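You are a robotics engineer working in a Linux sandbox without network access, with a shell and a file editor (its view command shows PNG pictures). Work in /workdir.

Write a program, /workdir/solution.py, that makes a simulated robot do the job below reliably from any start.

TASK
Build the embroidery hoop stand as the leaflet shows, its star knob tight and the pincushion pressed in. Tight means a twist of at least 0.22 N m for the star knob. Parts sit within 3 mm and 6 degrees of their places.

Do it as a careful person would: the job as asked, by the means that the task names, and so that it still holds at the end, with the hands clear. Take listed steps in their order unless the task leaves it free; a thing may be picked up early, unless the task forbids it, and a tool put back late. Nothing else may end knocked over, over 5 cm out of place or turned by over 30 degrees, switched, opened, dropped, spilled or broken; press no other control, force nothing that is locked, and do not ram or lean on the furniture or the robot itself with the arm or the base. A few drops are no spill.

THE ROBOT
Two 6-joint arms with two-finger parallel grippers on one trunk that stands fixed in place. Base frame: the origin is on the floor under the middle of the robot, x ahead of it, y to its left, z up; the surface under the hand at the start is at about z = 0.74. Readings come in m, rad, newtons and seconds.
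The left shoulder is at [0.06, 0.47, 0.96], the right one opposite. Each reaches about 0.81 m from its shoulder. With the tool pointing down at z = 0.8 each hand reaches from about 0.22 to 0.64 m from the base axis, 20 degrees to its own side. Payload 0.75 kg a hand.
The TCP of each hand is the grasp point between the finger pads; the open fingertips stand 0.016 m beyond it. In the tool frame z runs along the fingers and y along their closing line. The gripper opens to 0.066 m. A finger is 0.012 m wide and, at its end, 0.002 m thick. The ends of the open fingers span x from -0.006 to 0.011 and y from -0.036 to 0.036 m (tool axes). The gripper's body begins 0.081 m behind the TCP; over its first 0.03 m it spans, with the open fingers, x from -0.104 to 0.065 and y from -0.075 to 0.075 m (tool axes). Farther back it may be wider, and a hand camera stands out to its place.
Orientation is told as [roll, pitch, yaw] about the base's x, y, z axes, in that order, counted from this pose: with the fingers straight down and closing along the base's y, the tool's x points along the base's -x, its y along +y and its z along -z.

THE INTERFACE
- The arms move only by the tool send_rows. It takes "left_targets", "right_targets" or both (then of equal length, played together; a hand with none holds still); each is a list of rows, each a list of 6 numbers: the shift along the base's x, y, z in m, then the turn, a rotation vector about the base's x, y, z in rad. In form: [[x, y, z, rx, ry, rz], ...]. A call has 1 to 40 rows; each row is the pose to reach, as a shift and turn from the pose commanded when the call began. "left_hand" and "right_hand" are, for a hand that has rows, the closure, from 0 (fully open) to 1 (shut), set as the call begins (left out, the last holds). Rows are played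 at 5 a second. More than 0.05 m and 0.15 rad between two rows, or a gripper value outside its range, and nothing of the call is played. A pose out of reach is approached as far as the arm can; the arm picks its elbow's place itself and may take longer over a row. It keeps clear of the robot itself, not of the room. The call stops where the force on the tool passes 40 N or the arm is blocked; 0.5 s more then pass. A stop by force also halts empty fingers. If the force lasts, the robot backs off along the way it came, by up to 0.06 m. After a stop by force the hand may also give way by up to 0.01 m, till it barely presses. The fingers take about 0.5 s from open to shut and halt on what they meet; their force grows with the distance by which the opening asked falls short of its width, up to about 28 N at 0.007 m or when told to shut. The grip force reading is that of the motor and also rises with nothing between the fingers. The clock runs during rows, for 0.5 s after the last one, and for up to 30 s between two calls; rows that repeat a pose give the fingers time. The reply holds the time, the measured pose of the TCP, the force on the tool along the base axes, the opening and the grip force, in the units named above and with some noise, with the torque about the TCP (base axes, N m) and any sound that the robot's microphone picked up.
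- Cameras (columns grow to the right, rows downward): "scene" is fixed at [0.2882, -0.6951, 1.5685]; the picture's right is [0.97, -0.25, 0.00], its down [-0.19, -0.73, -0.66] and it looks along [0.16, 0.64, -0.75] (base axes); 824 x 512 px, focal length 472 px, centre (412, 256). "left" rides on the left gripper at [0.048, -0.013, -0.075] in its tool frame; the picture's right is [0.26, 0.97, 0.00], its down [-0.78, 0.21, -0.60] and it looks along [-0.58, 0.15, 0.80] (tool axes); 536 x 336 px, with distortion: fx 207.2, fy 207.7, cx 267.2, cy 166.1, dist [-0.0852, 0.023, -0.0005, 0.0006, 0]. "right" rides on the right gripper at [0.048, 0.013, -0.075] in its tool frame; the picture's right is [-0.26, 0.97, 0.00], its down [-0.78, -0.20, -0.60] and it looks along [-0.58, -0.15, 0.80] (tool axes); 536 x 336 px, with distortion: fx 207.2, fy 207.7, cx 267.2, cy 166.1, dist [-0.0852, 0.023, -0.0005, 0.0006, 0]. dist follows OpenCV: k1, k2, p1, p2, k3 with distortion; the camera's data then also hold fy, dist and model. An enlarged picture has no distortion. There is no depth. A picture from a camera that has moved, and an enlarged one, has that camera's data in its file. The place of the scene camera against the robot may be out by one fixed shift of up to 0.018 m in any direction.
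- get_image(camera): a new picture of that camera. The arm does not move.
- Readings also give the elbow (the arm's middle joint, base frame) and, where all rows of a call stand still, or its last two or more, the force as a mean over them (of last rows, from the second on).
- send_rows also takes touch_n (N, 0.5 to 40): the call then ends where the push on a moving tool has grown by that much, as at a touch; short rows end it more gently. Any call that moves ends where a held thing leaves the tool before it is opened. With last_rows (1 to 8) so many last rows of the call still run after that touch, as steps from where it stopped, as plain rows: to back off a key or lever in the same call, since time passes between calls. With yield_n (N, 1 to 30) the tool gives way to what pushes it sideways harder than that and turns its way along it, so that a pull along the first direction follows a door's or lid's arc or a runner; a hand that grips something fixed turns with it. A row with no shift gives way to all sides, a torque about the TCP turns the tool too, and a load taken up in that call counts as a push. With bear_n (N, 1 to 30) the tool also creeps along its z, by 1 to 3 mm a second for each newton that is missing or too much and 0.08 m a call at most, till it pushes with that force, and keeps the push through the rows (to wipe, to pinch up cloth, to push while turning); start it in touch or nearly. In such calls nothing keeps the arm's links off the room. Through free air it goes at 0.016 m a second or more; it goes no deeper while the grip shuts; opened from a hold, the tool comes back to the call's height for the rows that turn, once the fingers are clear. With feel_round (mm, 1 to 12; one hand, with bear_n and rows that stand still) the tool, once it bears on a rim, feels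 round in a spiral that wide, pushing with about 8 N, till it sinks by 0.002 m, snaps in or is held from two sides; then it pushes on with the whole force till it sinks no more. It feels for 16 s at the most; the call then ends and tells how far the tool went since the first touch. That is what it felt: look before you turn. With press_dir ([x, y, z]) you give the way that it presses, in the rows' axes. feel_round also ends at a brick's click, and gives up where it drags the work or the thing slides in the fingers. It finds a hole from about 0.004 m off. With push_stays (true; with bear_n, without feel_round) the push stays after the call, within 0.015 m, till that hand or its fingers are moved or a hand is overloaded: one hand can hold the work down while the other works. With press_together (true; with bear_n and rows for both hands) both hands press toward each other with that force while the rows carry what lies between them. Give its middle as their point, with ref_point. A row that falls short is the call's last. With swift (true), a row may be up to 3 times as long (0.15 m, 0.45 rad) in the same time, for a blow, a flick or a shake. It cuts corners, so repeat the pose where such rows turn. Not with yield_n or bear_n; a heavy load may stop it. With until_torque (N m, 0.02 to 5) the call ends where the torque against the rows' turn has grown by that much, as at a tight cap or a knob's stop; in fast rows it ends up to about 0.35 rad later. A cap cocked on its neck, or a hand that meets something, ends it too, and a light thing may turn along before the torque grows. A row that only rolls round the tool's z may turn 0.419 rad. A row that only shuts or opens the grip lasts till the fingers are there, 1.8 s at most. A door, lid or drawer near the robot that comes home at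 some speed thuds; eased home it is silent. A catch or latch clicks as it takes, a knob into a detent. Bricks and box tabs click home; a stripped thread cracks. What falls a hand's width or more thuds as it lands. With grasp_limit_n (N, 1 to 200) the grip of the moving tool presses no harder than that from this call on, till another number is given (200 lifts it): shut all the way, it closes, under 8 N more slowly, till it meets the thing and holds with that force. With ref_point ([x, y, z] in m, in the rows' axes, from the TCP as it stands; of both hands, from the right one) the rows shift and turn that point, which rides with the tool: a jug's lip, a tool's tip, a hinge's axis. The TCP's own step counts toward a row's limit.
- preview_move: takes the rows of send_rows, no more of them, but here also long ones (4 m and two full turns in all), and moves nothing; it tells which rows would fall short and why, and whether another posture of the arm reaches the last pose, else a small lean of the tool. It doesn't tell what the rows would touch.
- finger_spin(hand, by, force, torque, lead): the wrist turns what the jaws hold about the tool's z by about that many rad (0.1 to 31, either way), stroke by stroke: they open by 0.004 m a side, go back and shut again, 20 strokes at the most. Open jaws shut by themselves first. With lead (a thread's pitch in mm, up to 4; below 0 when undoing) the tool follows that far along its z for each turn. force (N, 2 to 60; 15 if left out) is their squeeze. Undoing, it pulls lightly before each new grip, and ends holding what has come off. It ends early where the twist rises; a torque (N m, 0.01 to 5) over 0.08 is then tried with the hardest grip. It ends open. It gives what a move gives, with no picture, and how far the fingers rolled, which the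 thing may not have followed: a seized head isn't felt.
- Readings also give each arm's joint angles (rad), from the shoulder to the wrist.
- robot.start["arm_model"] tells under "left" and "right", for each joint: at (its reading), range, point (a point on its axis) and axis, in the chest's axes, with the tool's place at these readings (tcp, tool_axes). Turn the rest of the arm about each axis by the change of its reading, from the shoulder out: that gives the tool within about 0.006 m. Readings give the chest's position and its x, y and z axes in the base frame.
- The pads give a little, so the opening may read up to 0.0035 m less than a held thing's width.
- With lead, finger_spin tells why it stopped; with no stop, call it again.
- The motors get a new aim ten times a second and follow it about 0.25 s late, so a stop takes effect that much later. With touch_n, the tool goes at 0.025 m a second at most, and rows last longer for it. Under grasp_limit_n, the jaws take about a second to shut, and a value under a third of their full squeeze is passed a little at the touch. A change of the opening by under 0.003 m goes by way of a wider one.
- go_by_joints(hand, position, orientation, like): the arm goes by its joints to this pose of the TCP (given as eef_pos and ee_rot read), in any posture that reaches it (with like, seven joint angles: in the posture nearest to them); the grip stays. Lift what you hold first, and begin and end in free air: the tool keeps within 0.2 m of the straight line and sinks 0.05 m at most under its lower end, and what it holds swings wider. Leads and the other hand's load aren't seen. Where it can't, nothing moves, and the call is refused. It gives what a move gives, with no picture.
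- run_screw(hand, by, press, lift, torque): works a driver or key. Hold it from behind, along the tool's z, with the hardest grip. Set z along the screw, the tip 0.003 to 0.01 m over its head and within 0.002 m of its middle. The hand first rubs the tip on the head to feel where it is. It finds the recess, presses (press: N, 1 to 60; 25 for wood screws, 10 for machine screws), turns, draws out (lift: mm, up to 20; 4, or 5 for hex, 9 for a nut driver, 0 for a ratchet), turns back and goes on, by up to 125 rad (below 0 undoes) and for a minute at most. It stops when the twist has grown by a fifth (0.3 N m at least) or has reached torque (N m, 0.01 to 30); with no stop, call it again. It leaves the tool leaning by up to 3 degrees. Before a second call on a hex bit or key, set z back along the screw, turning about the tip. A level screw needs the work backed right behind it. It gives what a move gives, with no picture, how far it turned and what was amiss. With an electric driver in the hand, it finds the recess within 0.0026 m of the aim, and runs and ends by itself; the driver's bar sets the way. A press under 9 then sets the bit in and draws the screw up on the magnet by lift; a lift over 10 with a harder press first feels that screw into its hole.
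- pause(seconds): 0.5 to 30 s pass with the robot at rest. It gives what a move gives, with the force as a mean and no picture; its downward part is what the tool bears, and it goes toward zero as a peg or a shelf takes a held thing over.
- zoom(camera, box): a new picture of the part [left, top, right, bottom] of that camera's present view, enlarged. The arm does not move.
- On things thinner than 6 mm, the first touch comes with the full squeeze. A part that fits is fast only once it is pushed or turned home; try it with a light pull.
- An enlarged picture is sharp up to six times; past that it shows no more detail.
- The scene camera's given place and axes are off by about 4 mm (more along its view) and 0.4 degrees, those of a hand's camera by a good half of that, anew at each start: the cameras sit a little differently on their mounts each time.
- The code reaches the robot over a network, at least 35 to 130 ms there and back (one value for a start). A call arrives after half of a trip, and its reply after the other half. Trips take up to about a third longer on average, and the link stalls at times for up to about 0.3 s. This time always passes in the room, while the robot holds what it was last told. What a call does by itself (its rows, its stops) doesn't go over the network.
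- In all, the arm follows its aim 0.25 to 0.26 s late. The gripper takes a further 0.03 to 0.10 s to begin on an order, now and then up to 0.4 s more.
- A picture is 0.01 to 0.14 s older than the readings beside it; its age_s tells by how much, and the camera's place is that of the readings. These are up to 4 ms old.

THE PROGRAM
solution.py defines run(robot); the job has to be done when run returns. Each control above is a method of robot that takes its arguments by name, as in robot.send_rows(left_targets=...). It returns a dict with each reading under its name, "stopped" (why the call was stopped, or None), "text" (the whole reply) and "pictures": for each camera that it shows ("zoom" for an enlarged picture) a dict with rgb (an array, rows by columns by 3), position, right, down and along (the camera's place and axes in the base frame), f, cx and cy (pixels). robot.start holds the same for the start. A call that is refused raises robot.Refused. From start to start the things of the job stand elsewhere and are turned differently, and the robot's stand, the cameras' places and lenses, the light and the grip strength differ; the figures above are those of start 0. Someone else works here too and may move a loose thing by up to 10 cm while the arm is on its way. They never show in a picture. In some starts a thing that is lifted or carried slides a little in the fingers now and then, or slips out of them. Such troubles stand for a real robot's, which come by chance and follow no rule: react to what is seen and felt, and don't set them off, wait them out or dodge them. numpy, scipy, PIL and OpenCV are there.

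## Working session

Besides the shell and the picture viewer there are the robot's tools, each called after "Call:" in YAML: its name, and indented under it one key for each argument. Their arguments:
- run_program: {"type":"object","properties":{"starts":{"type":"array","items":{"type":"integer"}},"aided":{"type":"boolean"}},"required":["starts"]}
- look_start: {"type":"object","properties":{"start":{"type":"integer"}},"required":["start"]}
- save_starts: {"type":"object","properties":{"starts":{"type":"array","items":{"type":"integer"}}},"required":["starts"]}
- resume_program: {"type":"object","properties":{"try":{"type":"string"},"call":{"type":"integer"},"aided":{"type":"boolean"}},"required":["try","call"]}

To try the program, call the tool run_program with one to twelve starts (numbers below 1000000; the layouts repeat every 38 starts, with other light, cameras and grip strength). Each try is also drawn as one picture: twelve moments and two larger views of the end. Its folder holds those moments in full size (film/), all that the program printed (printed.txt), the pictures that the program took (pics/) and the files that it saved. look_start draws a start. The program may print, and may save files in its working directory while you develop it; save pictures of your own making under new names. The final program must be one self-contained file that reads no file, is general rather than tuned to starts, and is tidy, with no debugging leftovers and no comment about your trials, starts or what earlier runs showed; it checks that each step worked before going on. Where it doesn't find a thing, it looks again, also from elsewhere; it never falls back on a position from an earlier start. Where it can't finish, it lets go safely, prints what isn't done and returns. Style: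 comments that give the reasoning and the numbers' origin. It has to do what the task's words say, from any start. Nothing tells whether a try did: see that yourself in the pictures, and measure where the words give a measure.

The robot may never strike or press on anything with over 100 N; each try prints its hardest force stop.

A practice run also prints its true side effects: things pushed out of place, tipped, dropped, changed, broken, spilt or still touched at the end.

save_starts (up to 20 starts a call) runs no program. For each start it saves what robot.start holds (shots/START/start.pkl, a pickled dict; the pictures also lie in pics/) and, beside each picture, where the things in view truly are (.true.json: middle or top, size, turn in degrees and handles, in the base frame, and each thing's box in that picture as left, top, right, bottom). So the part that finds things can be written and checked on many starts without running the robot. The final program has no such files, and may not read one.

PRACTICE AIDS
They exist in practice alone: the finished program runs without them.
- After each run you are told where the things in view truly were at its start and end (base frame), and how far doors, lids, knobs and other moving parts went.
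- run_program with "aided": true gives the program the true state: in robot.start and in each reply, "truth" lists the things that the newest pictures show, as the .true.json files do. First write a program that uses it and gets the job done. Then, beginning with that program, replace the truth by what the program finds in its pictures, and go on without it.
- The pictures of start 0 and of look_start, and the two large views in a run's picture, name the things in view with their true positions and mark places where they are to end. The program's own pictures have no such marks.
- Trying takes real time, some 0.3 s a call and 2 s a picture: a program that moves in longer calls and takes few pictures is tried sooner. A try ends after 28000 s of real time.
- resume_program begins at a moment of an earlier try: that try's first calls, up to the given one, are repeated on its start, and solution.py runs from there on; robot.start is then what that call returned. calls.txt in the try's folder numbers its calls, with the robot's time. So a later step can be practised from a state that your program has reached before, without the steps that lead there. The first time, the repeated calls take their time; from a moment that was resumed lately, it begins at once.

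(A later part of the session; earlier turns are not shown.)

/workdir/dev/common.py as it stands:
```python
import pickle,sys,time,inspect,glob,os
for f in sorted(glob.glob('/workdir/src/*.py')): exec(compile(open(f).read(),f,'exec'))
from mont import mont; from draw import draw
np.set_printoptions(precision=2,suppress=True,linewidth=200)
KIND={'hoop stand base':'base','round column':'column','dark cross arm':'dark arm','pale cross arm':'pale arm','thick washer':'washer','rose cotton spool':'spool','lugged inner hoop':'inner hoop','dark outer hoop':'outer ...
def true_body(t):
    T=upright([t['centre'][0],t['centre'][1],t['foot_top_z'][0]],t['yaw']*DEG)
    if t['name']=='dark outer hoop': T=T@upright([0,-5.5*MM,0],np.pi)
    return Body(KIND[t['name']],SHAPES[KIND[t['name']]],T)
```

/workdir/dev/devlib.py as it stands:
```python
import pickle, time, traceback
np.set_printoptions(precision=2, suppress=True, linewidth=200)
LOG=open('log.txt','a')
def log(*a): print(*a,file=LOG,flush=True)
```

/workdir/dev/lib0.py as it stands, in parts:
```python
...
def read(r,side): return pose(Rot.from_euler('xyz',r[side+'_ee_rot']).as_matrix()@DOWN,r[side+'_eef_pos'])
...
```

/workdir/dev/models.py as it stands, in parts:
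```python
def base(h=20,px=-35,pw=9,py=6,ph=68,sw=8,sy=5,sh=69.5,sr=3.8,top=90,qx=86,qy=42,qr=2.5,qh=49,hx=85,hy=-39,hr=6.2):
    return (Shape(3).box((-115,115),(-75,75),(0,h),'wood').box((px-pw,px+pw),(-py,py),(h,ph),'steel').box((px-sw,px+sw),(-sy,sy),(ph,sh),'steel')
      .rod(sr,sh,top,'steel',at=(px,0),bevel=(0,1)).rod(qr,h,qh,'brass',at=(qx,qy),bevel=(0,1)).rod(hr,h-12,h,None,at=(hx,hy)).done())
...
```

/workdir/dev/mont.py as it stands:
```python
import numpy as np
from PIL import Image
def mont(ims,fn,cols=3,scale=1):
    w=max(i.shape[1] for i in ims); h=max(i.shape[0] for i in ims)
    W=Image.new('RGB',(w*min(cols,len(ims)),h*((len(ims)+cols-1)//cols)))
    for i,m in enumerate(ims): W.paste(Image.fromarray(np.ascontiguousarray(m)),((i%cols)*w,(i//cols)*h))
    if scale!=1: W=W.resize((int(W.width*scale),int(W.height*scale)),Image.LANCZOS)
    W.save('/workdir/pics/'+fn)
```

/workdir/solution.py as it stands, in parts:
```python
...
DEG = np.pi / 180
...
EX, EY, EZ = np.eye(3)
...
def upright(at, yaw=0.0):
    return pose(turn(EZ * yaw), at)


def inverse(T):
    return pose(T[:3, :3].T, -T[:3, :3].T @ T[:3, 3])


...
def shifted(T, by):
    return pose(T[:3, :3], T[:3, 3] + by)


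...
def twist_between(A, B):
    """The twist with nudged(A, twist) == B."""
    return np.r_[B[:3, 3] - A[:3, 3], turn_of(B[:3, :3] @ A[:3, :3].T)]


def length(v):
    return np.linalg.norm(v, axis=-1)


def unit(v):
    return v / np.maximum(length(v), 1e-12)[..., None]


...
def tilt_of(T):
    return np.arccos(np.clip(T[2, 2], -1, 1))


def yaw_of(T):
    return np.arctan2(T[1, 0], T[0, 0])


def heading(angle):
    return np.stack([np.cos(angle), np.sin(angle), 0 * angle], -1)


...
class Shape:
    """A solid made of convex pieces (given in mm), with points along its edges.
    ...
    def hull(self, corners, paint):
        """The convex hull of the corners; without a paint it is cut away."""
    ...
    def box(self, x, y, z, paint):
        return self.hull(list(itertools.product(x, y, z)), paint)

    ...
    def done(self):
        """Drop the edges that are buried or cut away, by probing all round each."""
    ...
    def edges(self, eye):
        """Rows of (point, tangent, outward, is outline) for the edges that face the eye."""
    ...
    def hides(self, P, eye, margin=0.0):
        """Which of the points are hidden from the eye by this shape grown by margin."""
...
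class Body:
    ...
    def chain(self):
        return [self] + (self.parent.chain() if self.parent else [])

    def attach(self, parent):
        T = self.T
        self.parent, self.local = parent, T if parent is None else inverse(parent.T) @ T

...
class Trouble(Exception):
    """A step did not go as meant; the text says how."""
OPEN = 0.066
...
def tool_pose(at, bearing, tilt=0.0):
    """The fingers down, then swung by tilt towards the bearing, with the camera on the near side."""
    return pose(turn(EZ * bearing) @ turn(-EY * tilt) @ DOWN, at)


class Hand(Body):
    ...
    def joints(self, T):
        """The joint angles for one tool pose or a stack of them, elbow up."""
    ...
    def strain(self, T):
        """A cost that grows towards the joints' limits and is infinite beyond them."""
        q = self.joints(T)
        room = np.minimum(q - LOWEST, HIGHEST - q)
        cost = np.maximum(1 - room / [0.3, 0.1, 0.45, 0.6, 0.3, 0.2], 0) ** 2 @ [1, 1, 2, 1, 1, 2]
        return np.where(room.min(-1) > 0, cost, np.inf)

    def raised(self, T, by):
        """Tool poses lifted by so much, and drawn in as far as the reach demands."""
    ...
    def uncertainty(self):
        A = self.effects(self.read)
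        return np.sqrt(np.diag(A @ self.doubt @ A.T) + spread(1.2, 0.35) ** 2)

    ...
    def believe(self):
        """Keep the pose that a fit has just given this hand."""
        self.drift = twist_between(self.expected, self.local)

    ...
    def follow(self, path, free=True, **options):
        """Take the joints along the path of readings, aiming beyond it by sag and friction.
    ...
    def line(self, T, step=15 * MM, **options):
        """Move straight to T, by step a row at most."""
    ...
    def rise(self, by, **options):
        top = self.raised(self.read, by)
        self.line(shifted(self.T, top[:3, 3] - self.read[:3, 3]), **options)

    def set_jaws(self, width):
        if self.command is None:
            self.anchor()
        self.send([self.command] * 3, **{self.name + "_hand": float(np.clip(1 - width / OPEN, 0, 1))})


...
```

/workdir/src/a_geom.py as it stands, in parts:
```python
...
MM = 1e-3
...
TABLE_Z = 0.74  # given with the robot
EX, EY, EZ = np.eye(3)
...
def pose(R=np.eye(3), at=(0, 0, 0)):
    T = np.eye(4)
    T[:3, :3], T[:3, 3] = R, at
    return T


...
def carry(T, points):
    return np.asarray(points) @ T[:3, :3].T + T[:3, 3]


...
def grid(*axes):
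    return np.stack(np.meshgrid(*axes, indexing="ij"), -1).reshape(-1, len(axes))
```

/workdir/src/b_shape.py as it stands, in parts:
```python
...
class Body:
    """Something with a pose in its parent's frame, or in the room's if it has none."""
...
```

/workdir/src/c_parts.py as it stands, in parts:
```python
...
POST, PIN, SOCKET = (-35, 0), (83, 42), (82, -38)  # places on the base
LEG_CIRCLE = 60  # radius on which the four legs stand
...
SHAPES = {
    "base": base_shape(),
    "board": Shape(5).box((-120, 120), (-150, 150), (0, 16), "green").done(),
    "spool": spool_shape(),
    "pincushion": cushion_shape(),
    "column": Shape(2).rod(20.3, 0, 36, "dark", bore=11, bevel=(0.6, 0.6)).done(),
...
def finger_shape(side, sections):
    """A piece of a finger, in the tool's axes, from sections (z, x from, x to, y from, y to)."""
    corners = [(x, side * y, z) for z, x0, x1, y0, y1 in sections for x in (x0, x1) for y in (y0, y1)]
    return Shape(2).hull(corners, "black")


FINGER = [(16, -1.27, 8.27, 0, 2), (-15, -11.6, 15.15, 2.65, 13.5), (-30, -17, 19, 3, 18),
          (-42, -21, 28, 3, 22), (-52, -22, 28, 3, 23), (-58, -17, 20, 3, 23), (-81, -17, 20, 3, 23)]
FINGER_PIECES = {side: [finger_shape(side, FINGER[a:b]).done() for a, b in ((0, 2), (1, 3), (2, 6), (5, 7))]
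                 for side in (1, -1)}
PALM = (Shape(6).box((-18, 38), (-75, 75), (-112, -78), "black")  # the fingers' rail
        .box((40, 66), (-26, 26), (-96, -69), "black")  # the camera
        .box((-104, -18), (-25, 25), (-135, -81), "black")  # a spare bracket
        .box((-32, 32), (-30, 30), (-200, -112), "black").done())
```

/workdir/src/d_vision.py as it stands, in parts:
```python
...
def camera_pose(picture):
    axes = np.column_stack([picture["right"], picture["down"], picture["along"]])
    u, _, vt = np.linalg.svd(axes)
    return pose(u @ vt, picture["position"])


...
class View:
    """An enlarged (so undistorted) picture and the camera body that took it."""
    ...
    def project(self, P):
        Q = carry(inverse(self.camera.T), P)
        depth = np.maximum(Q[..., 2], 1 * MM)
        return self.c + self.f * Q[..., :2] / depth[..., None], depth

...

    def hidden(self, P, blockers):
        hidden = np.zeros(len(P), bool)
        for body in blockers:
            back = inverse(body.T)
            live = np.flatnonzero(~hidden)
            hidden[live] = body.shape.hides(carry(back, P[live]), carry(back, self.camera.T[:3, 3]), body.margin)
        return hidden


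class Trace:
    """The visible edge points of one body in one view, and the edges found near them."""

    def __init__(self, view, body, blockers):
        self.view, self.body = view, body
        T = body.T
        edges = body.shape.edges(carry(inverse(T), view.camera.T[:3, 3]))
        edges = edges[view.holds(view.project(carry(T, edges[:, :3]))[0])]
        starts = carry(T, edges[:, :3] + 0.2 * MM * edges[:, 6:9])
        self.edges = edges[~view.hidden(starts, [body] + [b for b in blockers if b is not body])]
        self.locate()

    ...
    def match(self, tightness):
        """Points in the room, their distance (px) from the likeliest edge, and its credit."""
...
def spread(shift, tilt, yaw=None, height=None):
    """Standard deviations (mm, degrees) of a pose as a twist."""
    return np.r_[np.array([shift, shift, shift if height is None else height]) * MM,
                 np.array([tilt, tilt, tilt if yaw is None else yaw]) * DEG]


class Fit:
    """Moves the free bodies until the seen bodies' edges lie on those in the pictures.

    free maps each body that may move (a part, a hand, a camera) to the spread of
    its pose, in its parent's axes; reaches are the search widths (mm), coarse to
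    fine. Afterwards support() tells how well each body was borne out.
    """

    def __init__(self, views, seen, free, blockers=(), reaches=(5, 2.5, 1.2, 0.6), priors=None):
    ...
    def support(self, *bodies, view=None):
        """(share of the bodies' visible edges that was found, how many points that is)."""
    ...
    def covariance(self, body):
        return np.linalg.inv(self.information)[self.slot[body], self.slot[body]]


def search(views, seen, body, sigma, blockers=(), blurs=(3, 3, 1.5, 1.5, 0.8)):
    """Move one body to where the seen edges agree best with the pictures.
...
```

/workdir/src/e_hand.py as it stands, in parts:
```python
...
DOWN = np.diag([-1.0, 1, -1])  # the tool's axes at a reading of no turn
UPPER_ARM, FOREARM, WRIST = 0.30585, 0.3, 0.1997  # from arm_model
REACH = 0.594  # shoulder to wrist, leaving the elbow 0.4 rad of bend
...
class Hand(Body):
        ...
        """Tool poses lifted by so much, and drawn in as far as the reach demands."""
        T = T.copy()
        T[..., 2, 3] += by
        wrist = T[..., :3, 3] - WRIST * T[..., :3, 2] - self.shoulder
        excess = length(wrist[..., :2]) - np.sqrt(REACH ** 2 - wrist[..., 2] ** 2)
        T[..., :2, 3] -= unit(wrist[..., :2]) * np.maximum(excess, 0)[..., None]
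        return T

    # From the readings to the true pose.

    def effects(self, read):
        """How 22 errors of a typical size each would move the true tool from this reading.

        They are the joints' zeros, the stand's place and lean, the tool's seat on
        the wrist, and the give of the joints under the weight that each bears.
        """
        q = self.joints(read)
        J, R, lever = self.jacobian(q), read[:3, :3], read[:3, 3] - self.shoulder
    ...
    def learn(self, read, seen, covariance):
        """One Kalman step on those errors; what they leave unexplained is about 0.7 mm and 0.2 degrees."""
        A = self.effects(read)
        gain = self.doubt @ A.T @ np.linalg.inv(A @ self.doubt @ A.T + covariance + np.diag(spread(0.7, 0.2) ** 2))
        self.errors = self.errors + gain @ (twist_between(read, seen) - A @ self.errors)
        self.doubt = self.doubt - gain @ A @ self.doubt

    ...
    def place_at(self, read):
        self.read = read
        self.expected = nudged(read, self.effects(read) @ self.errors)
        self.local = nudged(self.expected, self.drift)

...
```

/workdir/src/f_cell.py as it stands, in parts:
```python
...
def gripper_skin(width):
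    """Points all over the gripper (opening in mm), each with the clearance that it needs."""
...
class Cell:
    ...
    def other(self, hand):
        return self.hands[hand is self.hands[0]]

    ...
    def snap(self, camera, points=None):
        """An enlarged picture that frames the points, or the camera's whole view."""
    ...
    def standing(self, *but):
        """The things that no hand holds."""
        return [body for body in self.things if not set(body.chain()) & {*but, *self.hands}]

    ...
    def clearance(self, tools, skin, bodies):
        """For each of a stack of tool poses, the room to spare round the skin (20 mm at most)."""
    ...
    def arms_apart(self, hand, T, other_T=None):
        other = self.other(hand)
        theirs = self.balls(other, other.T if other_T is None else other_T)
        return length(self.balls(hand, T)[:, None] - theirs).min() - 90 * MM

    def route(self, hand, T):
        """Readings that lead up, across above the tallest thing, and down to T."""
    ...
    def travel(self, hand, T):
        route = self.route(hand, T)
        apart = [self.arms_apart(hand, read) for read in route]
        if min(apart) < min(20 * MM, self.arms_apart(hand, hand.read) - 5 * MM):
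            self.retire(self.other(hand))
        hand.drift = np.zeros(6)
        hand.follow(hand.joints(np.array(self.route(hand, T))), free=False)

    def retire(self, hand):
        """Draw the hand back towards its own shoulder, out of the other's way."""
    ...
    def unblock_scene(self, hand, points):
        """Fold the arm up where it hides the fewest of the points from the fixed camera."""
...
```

Call:
run_program:
  starts: [13]
  aided: true

```text
start 13: the program ran to its end; ended at 85 s after 60 calls; force stops 0; side effects: none; picture: runs/012_start13/film.png
truly, at the start (base frame, m): hoop stand base middle [0.521, 0.037, 0.785], turned -22.0 degrees; round column middle [0.379, -0.434, 0.758], turned 92.0 degrees; dark cross arm middle [0.432, 0.298, 0.763], turned -89.0 degrees; pale cross arm middle [0.369, 0.296, 0.763], turned -89.0 degrees; thick washer middle [0.357, -0.375, 0.751], turned 64.0 degrees; rose cotton spool middle [0.325, -0.325, 0.76], turned -137.0 degrees; lugged inner hoop middle [0.585, 0.31, 0.764], turned -93.0 degrees; dark outer hoop middle [0.554, -0.249, 0.763], turned -140.0 degrees; hoop leg middle [0.435, -0.155, 0.791], turned -90.0 degrees; hoop leg middle [0.435, -0.215, 0.791], turned -90.0 degrees; hoop leg middle [0.435, -0.275, 0.791], turned -90.0 degrees; hoop leg middle [0.435, -0.335, 0.791], turned -90.0 degrees; star knob middle [0.319, -0.092, 0.751], turned -109.0 degrees; pincushion middle [0.55, -0.245, 0.768], turned -90.0 degrees; hoop parts board middle [0.497, 0.299, 0.748], turned -89.0 degrees; leg parts board middle [0.495, -0.245, 0.755], turned -90.0 degrees
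truly, at the end (base frame, m): hoop stand base middle [0.521, 0.037, 0.785], turned -22.0 degrees; round column middle [0.379, -0.434, 0.758], turned 92.0 degrees; dark cross arm middle [0.432, 0.298, 0.763], turned -89.0 degrees; pale cross arm middle [0.369, 0.296, 0.763], turned -89.0 degrees; thick washer middle [0.357, -0.375, 0.751], turned 64.0 degrees; rose cotton spool middle [0.325, -0.325, 0.76], turned -137.0 degrees; lugged inner hoop middle [0.585, 0.31, 0.764], turned -93.0 degrees; dark outer hoop middle [0.554, -0.249, 0.763], turned -140.0 degrees; hoop leg middle [0.435, -0.155, 0.791], turned -90.0 degrees; hoop leg middle [0.435, -0.215, 0.791], turned -90.0 degrees; hoop leg middle [0.435, -0.275, 0.791], turned -90.0 degrees; hoop leg middle [0.435, -0.335, 0.791], turned -90.0 degrees; star knob middle [0.319, -0.092, 0.751], turned -109.0 degrees; pincushion middle [0.55, -0.245, 0.768], turned -90.0 degrees; leg parts board middle [0.495, -0.245, 0.755], turned -90.0 degrees
```

```bash
cd /workdir; cat runs/012_start13/log.txt; du -sh runs/012_start13; df -h /workdir | tail -1
```

```text
left [0.6  0.03 1.51 0.   1.39 0.  ] 5.6
right [ 0.01 -0.53  2.05 -0.    1.39  0.01] 10.1
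left 14.5 0.0 [ 0.2  -1.1   1.9  -0.17 -0.29 -0.  ]
      [-0.    0.32 -0.15 -0.02  0.01 -0.01]
left 17.9 0.0 [ 0.1   0.6   5.   -0.17 -1.32 -0.17]
      [ 0.07 -0.06  0.21 -0.05  0.02 -0.01]
left 20.4 0.0 [-0.9  -1.    4.6  -0.4  -0.4  -0.29]
      [ 0.12 -0.19  0.09 -0.06  0.01 -0.03]
left 23.0 0.0 [ 0.1  -0.6   2.3  -0.06 -0.16 -0.23]
      [-0.02 -0.09 -0.18 -0.03 -0.02  0.05]
left 24.9 0.0 [ 1.2   3.3   0.3   0.21 -0.13  0.38]
      [ 0.34  0.07  0.2   0.01  0.01 -0.  ]
left 26.9 0.023592960406685338 [ 2.5   5.4   1.6   0.1  -0.14  0.37]
      [-0.43  0.18  0.26  0.05 -0.02  0.02]
left 28.9 0.0 [-1.2   6.4  -2.1   0.24  0.16  0.39]
      [-0.42  1.03 -0.04  0.01 -0.04  0.03]
left 34.8 0.0 [ 0.2  -1.2   5.   -0.38 -0.82 -0.06]
      [ 0.78  0.47 -0.11  0.01  0.03  0.04]
left 37.6 0.0 [ 0.2  -1.3   3.2  -0.4  -0.52  0.01]
      [ 0.77  0.28 -0.07 -0.02  0.11 -0.03]
left 39.9 0.0 [ 1.9   2.    2.3  -0.01 -0.14  0.05]
      [ 0.55  0.66 -0.11 -0.05  0.05  0.03]
right 47.9 0.0 [ 0.5   1.8   1.8   0.29 -0.29 -0.11]
      [ 0.04 -0.06 -0.17  0.03 -0.01 -0.03]
right 51.3 0.0 [-0.3  -1.3   6.1   0.4  -1.09  0.  ]
      [-0.04  0.09  0.03  0.03 -0.05 -0.02]
right 53.8 0.0 [ 1.6  -0.2   4.3   0.29 -0.8   0.29]
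      [ 0.15  0.25  0.06 -0.03  0.01 -0.08]
right 56.4 0.0 [-4.2   1.9   1.3   0.62 -0.2   0.23]
      [ 0.14  0.13 -0.23 -0.07  0.01 -0.03]
right 58.2 0.0 [ 2.5  -4.6  -0.4  -0.32 -0.   -0.32]
      [ 0.01  0.03 -0.15  0.11 -0.02 -0.01]
right 60.3 0.02213579148867694 [ 4.1  -5.3  -0.9  -0.08 -0.35 -0.47]
      [-0.43 -0.7  -0.14  0.07  0.13 -0.02]
right 62.3 0.0 [-0.4  -2.5  -0.6  -0.27  0.08 -0.28]
      [ 0.09 -0.46 -0.02  0.05  0.08 -0.03]
right 68.2 0.0 [ 0.1   1.8   5.1   0.38 -0.82  0.06]
      [ 0.55 -0.19  0.12 -0.04 -0.04 -0.02]
right 71.0 0.0 [ 1.6   2.3   0.7   0.29 -0.29  0.27]
      [ 0.49 -0.32  0.05 -0.11 -0.01  0.04]
right 73.2 0.0 [ 1.5  -3.5   1.2  -0.06 -0.22 -0.62]
      [ 0.28 -0.37  0.04 -0.1   0.13  0.04]
0.0 [ 0.54  0.52  1.66  0.9   0.79 -0.07]
0.0 [ 0.54  0.52  1.66  0.9   0.79 -1.64]
41M	runs/012_start13
/dev/vda        252G  1.9G   80G   3% /
```

```bash
cd /workdir/dev && cat > t.py <<'EOF'
from common import *
d=pickle.load(open('../runs/012_start13/d.pkl','rb'))
ims=[]
for i,g in enumerate([x for x in d['pics'] if x['tag']=='grip']):
    hand=Body('h',PALM,g['T']); v=View(g['pic'],Body('c',local=camera_pose(g['pic'])))
    F=[Body('f',FINGER_PIECES[k][0],pose(at=EY*k*.033),hand) for k in (1,-1)]
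    search([v],F,hand,spread(10,2)); f=Fit([v],F,{hand:spread(5,2)}); print(f.support(*F))
    m=cv2.resize(v.rgb,None,fx=1.6,fy=1.6,interpolation=cv2.INTER_CUBIC); m=(255*(m/255.)**.5).astype('uint8')
    for a in range(-100,101,20):
        for z in range(-200,21,20):
            u=v.project(carry(hand.T,np.array([[a,0,z],[0,a,z]][i])*MM))[0]*1.6; cv2.circle(m,(int(u[0]),int(u[1])),2,(255,0,0) if a==0 or z in(0,-100) else (0,255,0),-1)
    ims.append(m[:,260:1060])
mont(ims,'a.png',2)
print({(t['name'],str(t['centre']),str(t['size']),t['yaw']) for x in d['pics'] for t in x['truth'] or [] if t['name'] not in KIND})
EOF
python t.py
```

```text
(np.float64(0.6147027005596323), np.float64(48.1225887039724))
(np.float64(0.5800658470945688), np.float64(35.67544182194132))Traceback (most recent call last):
  File "/workdir/dev/t.py", line 14, in <module>
    print({(t['name'],str(t['centre']),str(t['size']),t['yaw']) for x in d['pics'] for t in x['truth'] or [] if t['name'] not in KIND})
                                           ~^^^^^^^^
KeyError: 'size'
```

View /workdir/pics/a.png

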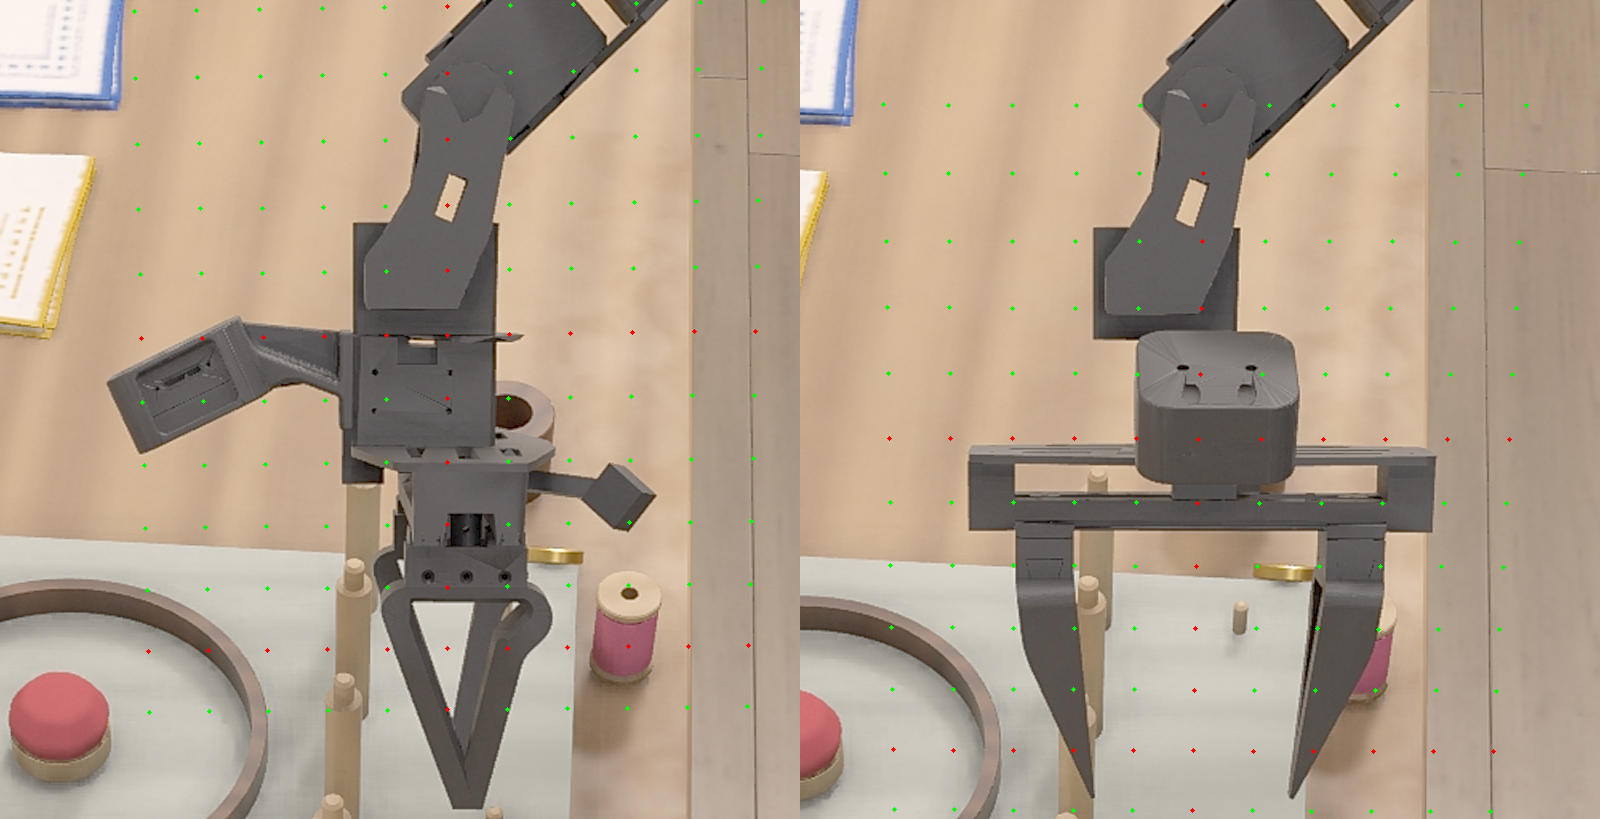

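```bash
cd /workdir && python - <<'EOF'
s=open('src/c_parts.py').read()
s=s[:s.index('FINGER = [')]+'''FINGER = [(16, -1.27, 8.27, 0, 2), (-15, -11.6, 15.15, 2.65, 13.5), (-35, -18, 20, 4, 22),
          (-42, -21, 28, 5, 24), (-52, -22, 28, 5, 25), (-58, -17, 21, 6, 25), (-72, -17, 21, 6, 25)]
FINGER_PIECES = {side: [finger_shape(side, FINGER[a:b]).done() for a, b in ((0, 2), (1, 3), (2, 6), (5, 7))]
                 for side in (1, -1)}


def palm_shape():
    shape = Shape(6).box((-18, 23), (-75, 75), (-93, -71), "black").box((-24, 26), (-75, 75), (-98, -93), "black")
    shape.box((-36, 33), (-35, 35), (-215, -90), "black")
    camera, bracket = [(23, -83), (49, -94), (64, -83), (55, -72)], [(-100, -97), (-111, -119), (-68, -140), (-36, -125)]
    for outline, half_width in ((camera, 24), (bracket, 30)):
        shape.hull([(x, y, z) for x, z in outline for y in (-half_width, half_width)], "black")
    return shape.done()


PALM = palm_shape()


'''
open('src/c_parts.py','w').write(s)
s=open('src/f_cell.py').read()
s=s.replace('''        hand.drift = np.zeros(6)
        hand.follow(hand.joints(np.array(self.route(hand, T))), free=False)

    def retire''','''        self.fly(hand, route)

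    def fly(self, hand, route):
        hand.drift = np.zeros(6)
        hand.follow(hand.joints(np.array(route + route[-1:])), free=False)  # the last row twice, to settle

    def retire''').replace('''        hand.drift = np.zeros(6)
        hand.follow(hand.joints(np.array(self.route(hand, T))), free=False)
''','''        self.fly(hand, self.route(hand, T))
''')
open('src/f_cell.py','w').write(s)
EOF
cat > dev/build.sh <<'EOF'
#!/bin/sh
# usage: build.sh [dev tail file]; lines marked "#D " are live in dev builds and dropped from the final one
cd /workdir
if [ -n "$1" ]; then cat src/*.py | sed 's/#D //' > solution.py; cat dev/devlib.py dev/$1 >> solution.py; else cat src/*.py | grep -v '#D ' > solution.py; fi
python -m py_compile solution.py && rm -rf __pycache__; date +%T
EOF
cat > src/h_plan.py <<'EOF'
# ---------------------------------------------------------------- choosing hands and grips

class Grip:
    """A way to hold a part: hold is the tool's pose in the part's frame."""

    def __init__(self, at, bearing, width, tilt, cost=0.0):
        """at (mm) is where the fingers pinch and how low their tips go."""
        R = tool_pose(0, bearing * DEG, tilt * DEG)[:3, :3]
        z, x0, x1, _, _ = FINGER[0]
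        lowest = min(R[2] @ (x0, 0, z), R[2] @ (x1, 0, z))
        self.hold = pose(R, (at - np.r_[R[:2] @ ((x0 + x1) / 2, 0, z - 3), lowest]) * MM)
        self.width = width * MM
        self.opening = min(self.width + 20 * MM, OPEN)
        self.cost = cost + (tilt / 25) ** 2  # leaning fingers bear on less of the part


def grips(sites, tilts=range(-80, 81, 10)):
    return [Grip(np.array(at), bearing, width, tilt) for at, bearing, width in sites for tilt in tilts]


def rim_sites(radius, angles, height, width):
    return [(radius * heading(a * DEG) + height * EZ, a + side, width) for a in angles for side in (90, -90)]


ARM_SITES = [((27, 0, 2), 0, 32), ((27, 0, 2), 180, 32)]  # beside the notch, where the arm is whole
GRIPS = {
    "base": grips([((*POST, 45), a, 18 if a % 180 else 12) for a in range(0, 360, 90)]),
    "spool": grips([((0, 0, 18), 0, 25)]),
    "pincushion": grips([((0, 0, 13), 0, 40)]),
    "column": grips([((0, 0, 15), 0, 40.6)]),
    "dark arm": grips(ARM_SITES),
    "pale arm": grips(ARM_SITES),
    "washer": grips([((0, 0, 1.2), 0, 27.2)]),
    "knob": grips([((0, 0, 7), 0, 36)]),
    "leg": grips([((0, 0, 45), 0, 14)]),
    "inner hoop": grips(rim_sites(72.5, (25, 45, 65), 5, 7), range(-40, 41, 10)),
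    "outer hoop": grips(rim_sites(79.8, range(-60, 241, 15), 6, 6.3), range(-40, 41, 10)),
}
# How many turns about its axis leave a part as it was; 24 stands for round.
FOLDS = {"base": 1, "dark arm": 2, "pale arm": 2, "inner hoop": 4, "outer hoop": 1}
REGRIP_COST = 5.0  # as much as leaning the fingers by 55 degrees


def alike(part, T):
    """The poses that cannot be told from T."""
    n = FOLDS.get(part.name, 24)
    return np.array([T @ upright(0, 2 * np.pi * k / n) for k in range(n)])


def nearest_alike(part, T, near):
    step = 2 * np.pi / FOLDS.get(part.name, 1e6)
    M = T[:3, :3].T @ near[:3, :3]
    return T @ upright(0, step * round(np.arctan2(M[1, 0] - M[0, 1], M[0, 0] + M[1, 1]) / step))


def way_out(tools):
    """The direction nearest to upward in which open fingers slide off a part."""
    closing = tools[..., :3, 1]
    return unit(EZ - closing * closing[..., 2:])


class Planner(Cell):

    def rate(self, hand, tools, width, obstacles):
        """The cost of going to each of the tool poses with the jaws this far open, and away again."""
        cost = hand.strain(tools) + np.where(np.abs(tools[:, 2, 1]) < 0.8, 0, np.inf)
        skin = gripper_skin(round(width / MM))
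        for lift in (0, 0.02, 0.05, 0.09):
            live = np.flatnonzero(cost < np.inf)
            if not len(live):
                break
            above = tools[live].copy()
            above[:, :3, 3] += way_out(above) * min(lift, 0.05)
            if lift == 0.02:
                cost[live] += hand.strain(above)
            room = self.clearance(hand.raised(above, max(lift - 0.05, 0)), skin, obstacles)
            cost[live] += np.where(room > 0, 0.5 * np.exp(-np.abs(room) / (4 * MM)), np.inf)
        return cost

    def options(self, part, T, headroom=0.0):
        """For each hand and grip, the cost and the best tool pose with the part at T.

        The tool must also be able to stand headroom straight above that.
        """
        kit = GRIPS[part.name]
        tools = alike(part, T)[None] @ np.array([grip.hold for grip in kit])[:, None]
        flat = tools.reshape(-1, 4, 4)
        above = flat.copy()
        above[:, 2, 3] += headroom
        cost = np.array([self.rate(hand, flat, kit[-1].opening, self.standing(part)) + hand.strain(above)
                         for hand in self.hands]).reshape(2, len(kit), -1)
        return cost.min(2), tools[np.arange(len(kit)), cost.argmin(2)]

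    def best_carry(self, part, source, target):
        """(cost, hand, grip, tool pose to pick, tool pose to put) between two sets of options."""
        kit = GRIPS[part.name]
        cost = source[0] + target[0] + [grip.cost for grip in kit]
        h, g = np.unravel_index(cost.argmin(), cost.shape)
        return cost[h, g], self.hands[h], kit[g], source[1][h, g], target[1][h, g]


EOF
cat > src/i_work.py <<'EOF'
# ---------------------------------------------------------------- the work

# Where each part belongs on the base (mm), and the heights above that seat at
# which it meets something that it has to slip over or into.
SEATS = {"spool": (*PIN, 21.5), "pincushion": (*SOCKET, 11.5), "column": (*POST, 21.5), "dark arm": (*POST, 57.5),
         "washer": (*POST, 71.5), "knob": (*POST, 77.5)}
GATES = {"spool": (30,), "pincushion": (10,), "column": (68, 49), "dark arm": (32, 13), "pale arm": (25, 14, 7),
         "washer": (18,), "knob": (12,), "leg": (11,), "inner hoop": (10,), "outer hoop": (14,)}


def lying(shift, yaw):
    """The spread of something that can only slide on what it lies on."""
    return spread(shift, 0.03, yaw, 0.05)


class Builder(Planner):

    def seat(self, part):
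        """The pose in which the part belongs, going by what it rests on."""
        if part.name in SEATS:
            return self.base.T @ pose(at=np.array(SEATS[part.name]) * MM)
        if part.name == "pale arm":
            dark = self.named["dark arm"]
            return upright((dark.T[:3, 3] + self.seat(dark)[:3, 3]) / 2, yaw_of(dark.T) + np.pi / 2)
        if part.name == "leg":
            arm, side = self.hole_for[part]
            return upright(carry(arm.T, np.array([side * LEG_CIRCLE, 0, 3]) * MM))
        if part.name == "inner hoop":
            tops = np.array([carry(leg.T, EZ * 92 * MM) for leg in self.legs])
            spokes = (tops - tops.mean(0)) @ [1, 1j, 0]
            return upright(tops.mean(0) - EZ * 10 * MM, np.angle((spokes ** 4).sum()) / 4)
        return upright(carry(self.named["inner hoop"].T, EZ * 3 * MM), yaw_of(self.base.T))

    def offset(self, part):
        """The twist from the part's seat to where it is."""
        return twist_between(nearest_alike(part, self.seat(part), part.T), part.T)

    def glance(self, hand, part, first=False):
        """Look at a loose part with the hand that is about to take it."""
        view = self.snap(hand.camera, part.centre + (part.points - part.centre) * (1 + 0.012 / part.shape.radius))
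        doubt = spread(2, 0.5, 3, 0.3) if tilt_of(part.T) < 3 * DEG else spread(2, 4)
        if first:
            search([view], [part], part, doubt * 1.5, self.blockers)
        fit = Fit([view], [part], {hand: hand.uncertainty(), part: doubt}, self.blockers, (2.5, 1.2, 0.6))
        hand.believe()
        #D show(fit, [view], 'glance ' + part.name); log('   glance', part.name, np.array(fit.support(part)), 'drift', hand.drift / spread(1, 1), 'tilt %.1f' % (tilt_of(part.T) / DEG))
        if fit.support(part)[0] < 0.35:
            raise Trouble(f"the {part.name} is not where it was")

    def pick(self, hand, part, grip, tool):
        hold = inverse(part.T) @ tool
        out = way_out(tool)
        if hand.width < OPEN - 2 * MM:
            hand.set_jaws(OPEN)
        clear = (part.points @ out).max() - carry(tool, EZ * 16 * MM) @ out + 12 * MM
        self.travel(hand, hand.raised(shifted(tool, out * clear), 15 * MM))
        self.glance(hand, part, first=True)
        hand.set_jaws(grip.opening)
        hand.line(hand.raised(shifted(part.T @ hold, out * (clear - 5 * MM)), 0))
        self.glance(hand, part)
        hand.line(shifted(part.T @ hold, out * 3 * MM), 6 * MM)
        for _ in range(4):
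            hand.line(part.T @ hold, 3 * MM)
            miss = twist_between(hand.T, part.T @ hold)
            #D log('   at grip', miss / spread(1, 1))
            if length(miss[:2]) < 1.2 * MM and abs(miss[2]) < 0.8 * MM:
                break
        hand.set_jaws(0)
        #D log('   gripped %.1f of %.1f' % (hand.width / MM, grip.width / MM), hand.reply[hand.name + '_gripper_force'])
        if not -4.5 * MM < hand.width - grip.width < 3 * MM:
            raise Trouble(f"the jaws shut to {hand.width / MM:.0f} mm on the {part.name}")
        hand.held = part
        part.attach(hand)
        part.local = shifted(part.local, (inverse(hold) - part.local)[1, 3] * EY)  # the jaws centre it

    def spot(self, hand, points):
        """Bring the other hand's camera to where it sees the points from the side."""
        spotter, middle = self.other(hand), points.mean(0)
        sight = unit(np.array([-0.3, 0, 1]))  # in the tool's axes: just clear of the fingertips
        towards = np.arctan2(*(middle - spotter.shoulder)[1::-1])
        tools = []
        for aside, dip, far in itertools.product((-60, -40, -20, 0, 20, 40, 60), (22, 35, 50), (0.2, 0.26, 0.32)):
            R = tool_pose(0, towards + aside * DEG, (73 - dip) * DEG)[:3, :3]
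            tools.append(pose(R, middle - R @ (spotter.camera.local[:3, 3] + far * sight)))
        if unit(carry(inverse(spotter.T), middle) - spotter.camera.local[:3, 3]) @ sight > 0.9:
            tools.append(spotter.T)
        tools = np.array(tools)
        eyes = (tools @ spotter.camera.local)[:, :3, 3]
        ways = unit(eyes - middle)
        cost = spotter.strain(tools) + 3 * length(eyes - middle) + ways[:, 2] \
            + (ways @ unit(hand.camera.T[:3, 3] - middle)) ** 2 + 0.3 * (length(eyes - spotter.camera.T[:3, 3]) > MM)
        cost[self.clearance(tools, gripper_skin(66), self.standing()) < 15 * MM] = np.inf
        best, least = None, np.inf
        for i in np.argsort(cost):
            if cost[i] < least and self.arms_apart(spotter, tools[i]) > 20 * MM:
                hidden = hidden_from(eyes[i], points, self.standing() + hand.pieces).mean()
                if cost[i] + 2 * hidden < least:
                    best, least = tools[i], cost[i] + 2 * hidden
        #D log('   spot', least, best is not None and (best @ spotter.camera.local)[:3, 3] - middle)
        if best is None:
            raise Trouble("there is no place to watch from")
        if length(twist_between(best, spotter.T)) > 1e-6:
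            if spotter.width < OPEN - 2 * MM:
                spotter.set_jaws(OPEN)
            if min(self.arms_apart(spotter, read) for read in self.route(spotter, best)) < 10 * MM:
                self.retire(spotter)
            self.fly(spotter, self.route(spotter, best))

    def joint_points(self, part):
        """Points round the lower end of the part and round what it is about to meet."""
        points = part.points[part.shape.points[:, 2] < 25 * MM]
        return np.vstack([points + 10 * MM * EZ, points - self.offset(part)[:3] * [1, 1, 0] - 25 * MM * EZ])

    def watch(self, part, first=False):
        """Find the part against the stand, with both hands' cameras."""
        built = [self.base] + [body for body in self.things if self.base in body.chain()[1:]]
        close = self.joint_points(part)
        wide = [self.snap(hand.camera, np.vstack([self.base.points, part.points])) for hand in self.hands]
        views = wide + [self.snap(hand.camera, close) for hand in self.hands]
        free = {hand: hand.uncertainty() if first else spread(0.6, 0.15) for hand in self.hands}
        free[self.base] = lying(2, 1)
        if first:
            Fit(wide, built, free, self.blockers, (5, 2.5, 1.2))
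        free |= {body: spread(0.3, 0.3, 0.7, 0.2) for body in built[1:]} | {part: spread(1.5, 3)}
        seen = built + [part] * (part not in built)
        fit = Fit(views, seen, free, self.blockers, (2.5, 1.2, 0.6))
        for hand in self.hands:
            hand.believe()
        #D show(fit, views, 'watch ' + part.name); log('   watch', part.name, 'off', self.offset(part) / spread(1, 1), 'sup', np.array([fit.support(b, view=v)[0] for b in (part, self.base) for v in views]))
        if fit.support(*built)[0] < 0.35:
            raise Trouble("the base is not where it was")
        return self.offset(part)

    def lower(self, hand, height, step=3 * MM, **options):
        """Move the held part to this height straight above its seat."""
        part = hand.held
        goal = shifted(nearest_alike(part, self.seat(part), part.T), height * EZ)
        hand.line(goal @ inverse(part.local), step, **options)
        #D log('   lower %.1f' % (height / MM), self.offset(part) / spread(1, 1), 'F', hand.reply[hand.name + '_wrist_force'], 'w %.1f' % (hand.width / MM), 't', hand.reply['time_s'])
        return self.offset(part)

    def hover(self, hand, height, within):
        """Come down to this height until the readings put the part over its seat."""
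        for _ in range(5):
            if self.offset(hand.held)[2] < height + 2 * MM:
                self.lower(hand, height + 3 * MM, free=False)
            if length(self.lower(hand, height)[:2]) < within:
                break
            within *= 1.2

    def insert(self, hand, part, tool):
        gates = np.array(GATES[part.name]) * MM
        self.travel(hand, hand.raised(tool, gates[0] + 15 * MM))
        self.spot(hand, self.joint_points(part))
        self.watch(part, first=True)
        self.lower(hand, gates[0] + 6 * MM, 5 * MM)
        for gate in gates[len(gates) > 1:]:
            for attempt in range(6):
                self.hover(hand, gate + 1.5 * MM, 0.5 * MM)
                if length(self.watch(part)[:2]) > 0.7 * MM:
                    continue
                self.lower(hand, gate - 5 * MM, 2 * MM, free=False)
                if self.watch(part)[2] < gate - 2.5 * MM:
                    break
            else:
                raise Trouble(f"the {part.name} does not go on")
        self.lower(hand, -2 * MM, free=False)
        self.watch(part)

    def release(self, hand, parent=None):
        part, hand.held = hand.held, None
        part.attach(parent)
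        hand.set_jaws(hand.width + 12 * MM)
        hand.rise(part.points[:, 2].max() - carry(hand.T, EZ * 16 * MM)[2] + 15 * MM, step=8 * MM)


EOF
python - <<'EOF'
s=open('/workdir/src/d_vision.py').read()
a=s.index('    def hidden(self, P, blockers):'); b=s.index('class Trace')
s=s[:a].rstrip()+'''


def hidden_from(eye, P, blockers):
    hidden = np.zeros(len(P), bool)
    sights = unit(P - eye)
    for body in blockers:
        back = inverse(body.T)
        to_body = body.centre - eye
        near = to_body @ to_body - (sights @ to_body) ** 2 < (body.shape.radius + body.margin) ** 2
        live = np.flatnonzero(near & ~hidden)
        if len(live):
            hidden[live] = body.shape.hides(carry(back, P[live]), carry(back, eye), body.margin)
    return hidden


'''+s[b:]
s=s.replace('''        self.edges = edges[~view.hidden(starts, [body] + [b for b in blockers if b is not body])]''','''        blockers = [body] + [b for b in blockers if b is not body and b is not view.camera.parent]
        self.edges = edges[~hidden_from(view.camera.T[:3, 3], starts, blockers)]''')
open('/workdir/src/d_vision.py','w').write(s)
EOF
cat >> dev/devlib.py <<'EOF'
NSHOW=[0]
def show(fit,views,label):
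    ims=[]
    for view in views:
        m=(255*(view.rgb/255.)**.7).astype('uint8')
        for t in fit.traces:
            if t.view is not view: continue
            P,gap,cr=t.match(0.6); uv=view.project(P)[0]; k=max(1,int(1/max(np.median(t.share)*1.5,.1)))
            for (u,v),c in list(zip(uv,cr))[::k]: cv2.circle(m,(int((u-.5)*16),int((v-.5)*16)),10,(0,255,0) if c>.4 else (0,120,255),-1,cv2.LINE_AA,4)
        if view.camera.T[2,1]>0: m=m[::-1,::-1]
        ims.append(cv2.resize(m,(536,332)))
    if len(ims)>2: ims+=[0*ims[0]]*(len(ims)%2); m=np.vstack([np.hstack(ims[i:i+2]) for i in range(0,len(ims),2)])
    else: m=np.hstack(ims)
    NSHOW[0]+=1; cv2.imwrite('v%03d.jpg'%NSHOW[0],m[...,::-1],[cv2.IMWRITE_JPEG_QUALITY,92]); print('v%d'%NSHOW[0],end='',file=LOG)
KIND={'hoop stand base':'base','round column':'column','dark cross arm':'dark arm','pale cross arm':'pale arm','thick washer':'washer','rose cotton spool':'spool','lugged inner hoop':'inner hoop','dark outer hoop':'outer hoop','hoop leg':'leg','star knob':'knob','pincushion':'pincushion','hoop parts board':'board','leg parts board':'board'}
def true_body(t):
    T=upright([t['centre'][0],t['centre'][1],t['foot_top_z'][0]],t['yaw']*DEG)
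    if t['name']=='dark outer hoop': T=T@upright([0,-5.5*MM,0],np.pi)
    return Body(KIND[t['name']],SHAPES[KIND[t['name']]],T)
EOF
cd dev; cat > t.py <<'EOF'
from common import *
d=pickle.load(open('../runs/012_start13/d.pkl','rb'))
print({str({k:v for k,v in t.items() if k!='box'}) for x in d['pics'] for t in x['truth'] or [] if t['name'] not in KIND})
mont([cv2.resize(x['pic']['rgb'],(268,166),interpolation=cv2.INTER_AREA) for x in d['pics'] if x['tag']=='survey']+[cv2.resize(x['pic']['rgb'],(268,166),interpolation=cv2.INTER_AREA) for x in d['pics'] if x['tag']=='tile'],'a.png',5)
EOF
python t.py
```

```text
{"{'name': 'gold hemmed napkin', 'centre': [0.645, -0.574, 0.742], 'corners': [[0.581, -0.632, 0.745], [0.702, -0.641, 0.742], [0.711, -0.519, 0.741], [0.588, -0.508, 0.741]], 'top_z': 0.747, 'own_corners': [[0.588, -0.508, 0.741], [0.586, -0.514, 0.742], [0.591, -0.513, 0.743], [0.592, -0.511, 0.743]], 'lies_open': 0.27}", "{'name': 'hoop stand leaflet', 'centre': [0.832, 0.07, 0.873], 'size': [0.42, 0.193, 0.265], 'yaw': -98.0, 'tilt': 0, 'foot_top_z': [0.74, 1.005]}"}
```

View /workdir/pics/a.png

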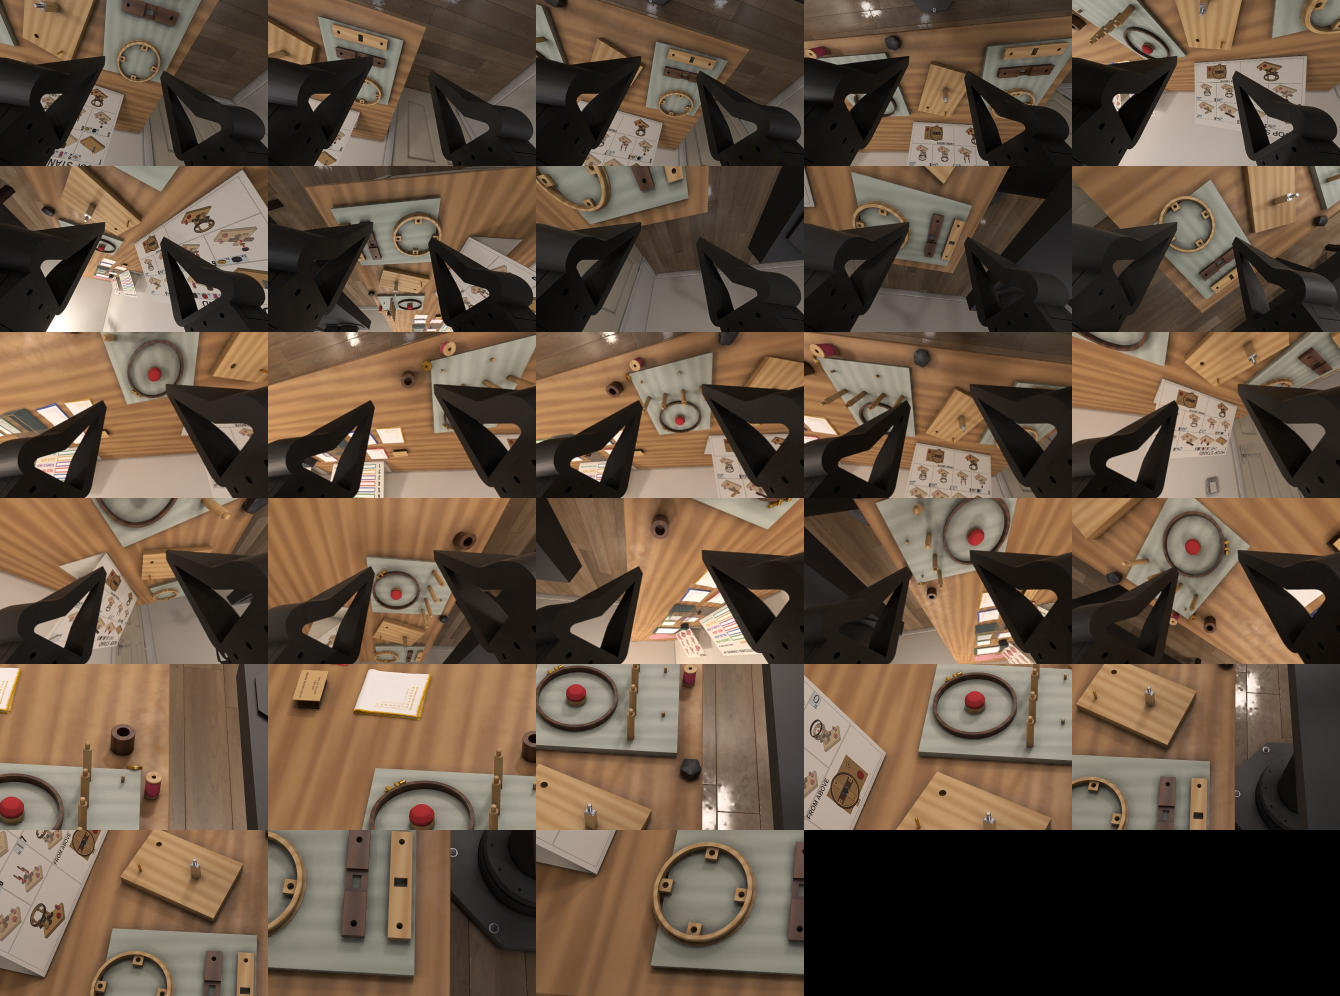

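```bash
cd /workdir && python - <<'EOF'
s=open('src/e_hand.py').read()
s=s.replace('''    # From the readings to the true pose.
''','''    def viewing(self, target, bearing, tilt, distance):
        """The tool pose whose camera has the target in plain sight at this distance."""
        R = tool_pose(0, bearing, tilt)[:3, :3]
        return pose(R, target - R @ (self.camera.local[:3, 3] + distance * SIGHT))

    # From the readings to the true pose.
''').replace('''UPPER_ARM, FOREARM, WRIST =''','''SIGHT = unit(np.array([-0.3, 0, 1]))  # a hand camera's line of sight just clear of the fingertips, in tool axes
UPPER_ARM, FOREARM, WRIST =''')
open('src/e_hand.py','w').write(s)
s=open('src/i_work.py').read()
a=s.index('        sight = unit('); b=s.index('            tools.append(spotter.T)')
s=s[:a]+'''        towards = np.arctan2(*(middle - spotter.shoulder)[1::-1])
        tools = [spotter.viewing(middle, towards + aside * DEG, tilt * DEG, distance)
                 for aside in range(-60, 61, 20) for tilt in (23, 38, 51) for distance in (0.2, 0.26, 0.32)]
        if unit(carry(inverse(spotter.T), middle) - spotter.camera.local[:3, 3]) @ SIGHT > 0.9:
'''+s[b:]
a=s.index('def lying('); b=s.index('class Builder')
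ly=s[a:b]; s=s[:a]+s[b:]
open('src/i_work.py','w').write(s)
s=open('src/d_vision.py').read().replace('class Fit:',ly+'class Fit:'); open('src/d_vision.py','w').write(s)
s=open('src/h_plan.py').read().replace('Planner(Cell)','Planner(Finder)'); open('src/h_plan.py','w').write(s)
EOF
cat > src/g_find.py <<'EOF'
# ---------------------------------------------------------------- finding things

# Views of the work area for each hand: x, y towards its own side, bearing towards the
# middle, tilt, distance. They work every joint, so that the arm's errors can be told apart.
SURVEY = [(0.50, 0.25, 0, -5, 0.36), (0.48, 0.22, -110, -20, 0.29), (0.55, 0.30, -40, 15, 0.32),
          (0.38, 0.36, 0, -10, 0.30), (0.36, 0.10, 20, -10, 0.30), (0.52, 0.04, 40, 20, 0.33),
          (0.58, 0.18, 80, 10, 0.31), (0.50, 0.32, 120, -15, 0.29)]


class Finder(Cell):

    def survey(self, hand):
        """Learn where the hand's camera sits, and how the arm's readings err, from known things."""
        side, marks = np.sign(hand.shoulder[1]), self.standing()
        views, reads = [], []
        for x, y, bearing, tilt, distance in SURVEY:
            self.travel(hand, hand.viewing(np.array([x, side * y, TABLE_Z]), -side * bearing * DEG, tilt * DEG, distance))
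            views.append(self.snap(hand.camera))
            reads.append(hand.read)
        search(views[:3], hand.tips, hand.camera, spread(2.5, 0.2), hand.pieces, (2, 1, 0.5))
        fit = Fit(views, hand.tips, {hand.camera: spread(2.5, 0.1)}, hand.pieces, (1.5, 0.8, 0.5), {hand.camera: hand.told_mount})
        #D log('mount', twist_between(hand.told_mount, hand.camera.local) / spread(1, 1), np.array(fit.support(*hand.tips)))
        for view, read in zip(views, reads):
            hand.place_at(read)
            doubt = hand.uncertainty()
            search([view], marks, hand, doubt, self.blockers, (12, 6, 6, 3, 3, 1.5))
            fit = Fit([view], marks, {hand: spread(10, 2)}, self.blockers)
            #D log('survey', np.array(fit.support(*marks)), twist_between(hand.expected, hand.T) / spread(1, 1), doubt / spread(1, 1))
            if fit.support(*marks)[0] > 0.5:
                hand.learn(read, hand.T, fit.covariance(hand))
        hand.place_at(reads[-1])


EOF
cat > dev/e7.py <<'EOF'
def setup(robot):
    c=Builder(robot)
    area=grid(np.linspace(.25,.72,8),np.linspace(-.55,.55,14),[.76])
    for h in c.hands: c.unblock_scene(h,area)
    c.things=[true_body(t) for t in robot.get_image(camera='scene')['truth'] if t['name'] in KIND]
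    c.named={b.name:b for b in c.things}; c.base=c.named['base']; c.legs=[b for b in c.things if b.name=='leg']; c.hole_for={}
    for h in c.hands: c.survey(h); c.retire(h)
    return c
def run(robot):
    c=setup(robot)
    for name in ('column','spool','pincushion','dark arm','pale arm','washer'):
        part=c.named[name]; t=time.time()
        cost,hand,grip,a,b=c.best_carry(part,c.options(part,part.T),c.options(part,c.seat(part),GATES[name][0]*MM+.01))
        log('==',name,cost,hand.name,'tilt',tilt_of(grip.hold@pose(DOWN))/DEG,hand.joints(a),hand.joints(b),time.time()-t,time.strftime('%T'))
        try:
            c.pick(hand,part,grip,a); hand.rise(.04,step=.008); c.insert(hand,part,b); c.release(hand,c.base); c.watch(part)
        except Trouble as e:
            log('TROUBLE',e); break
EOF
dev/build.sh e7.py
```

```text
16:47:25
```

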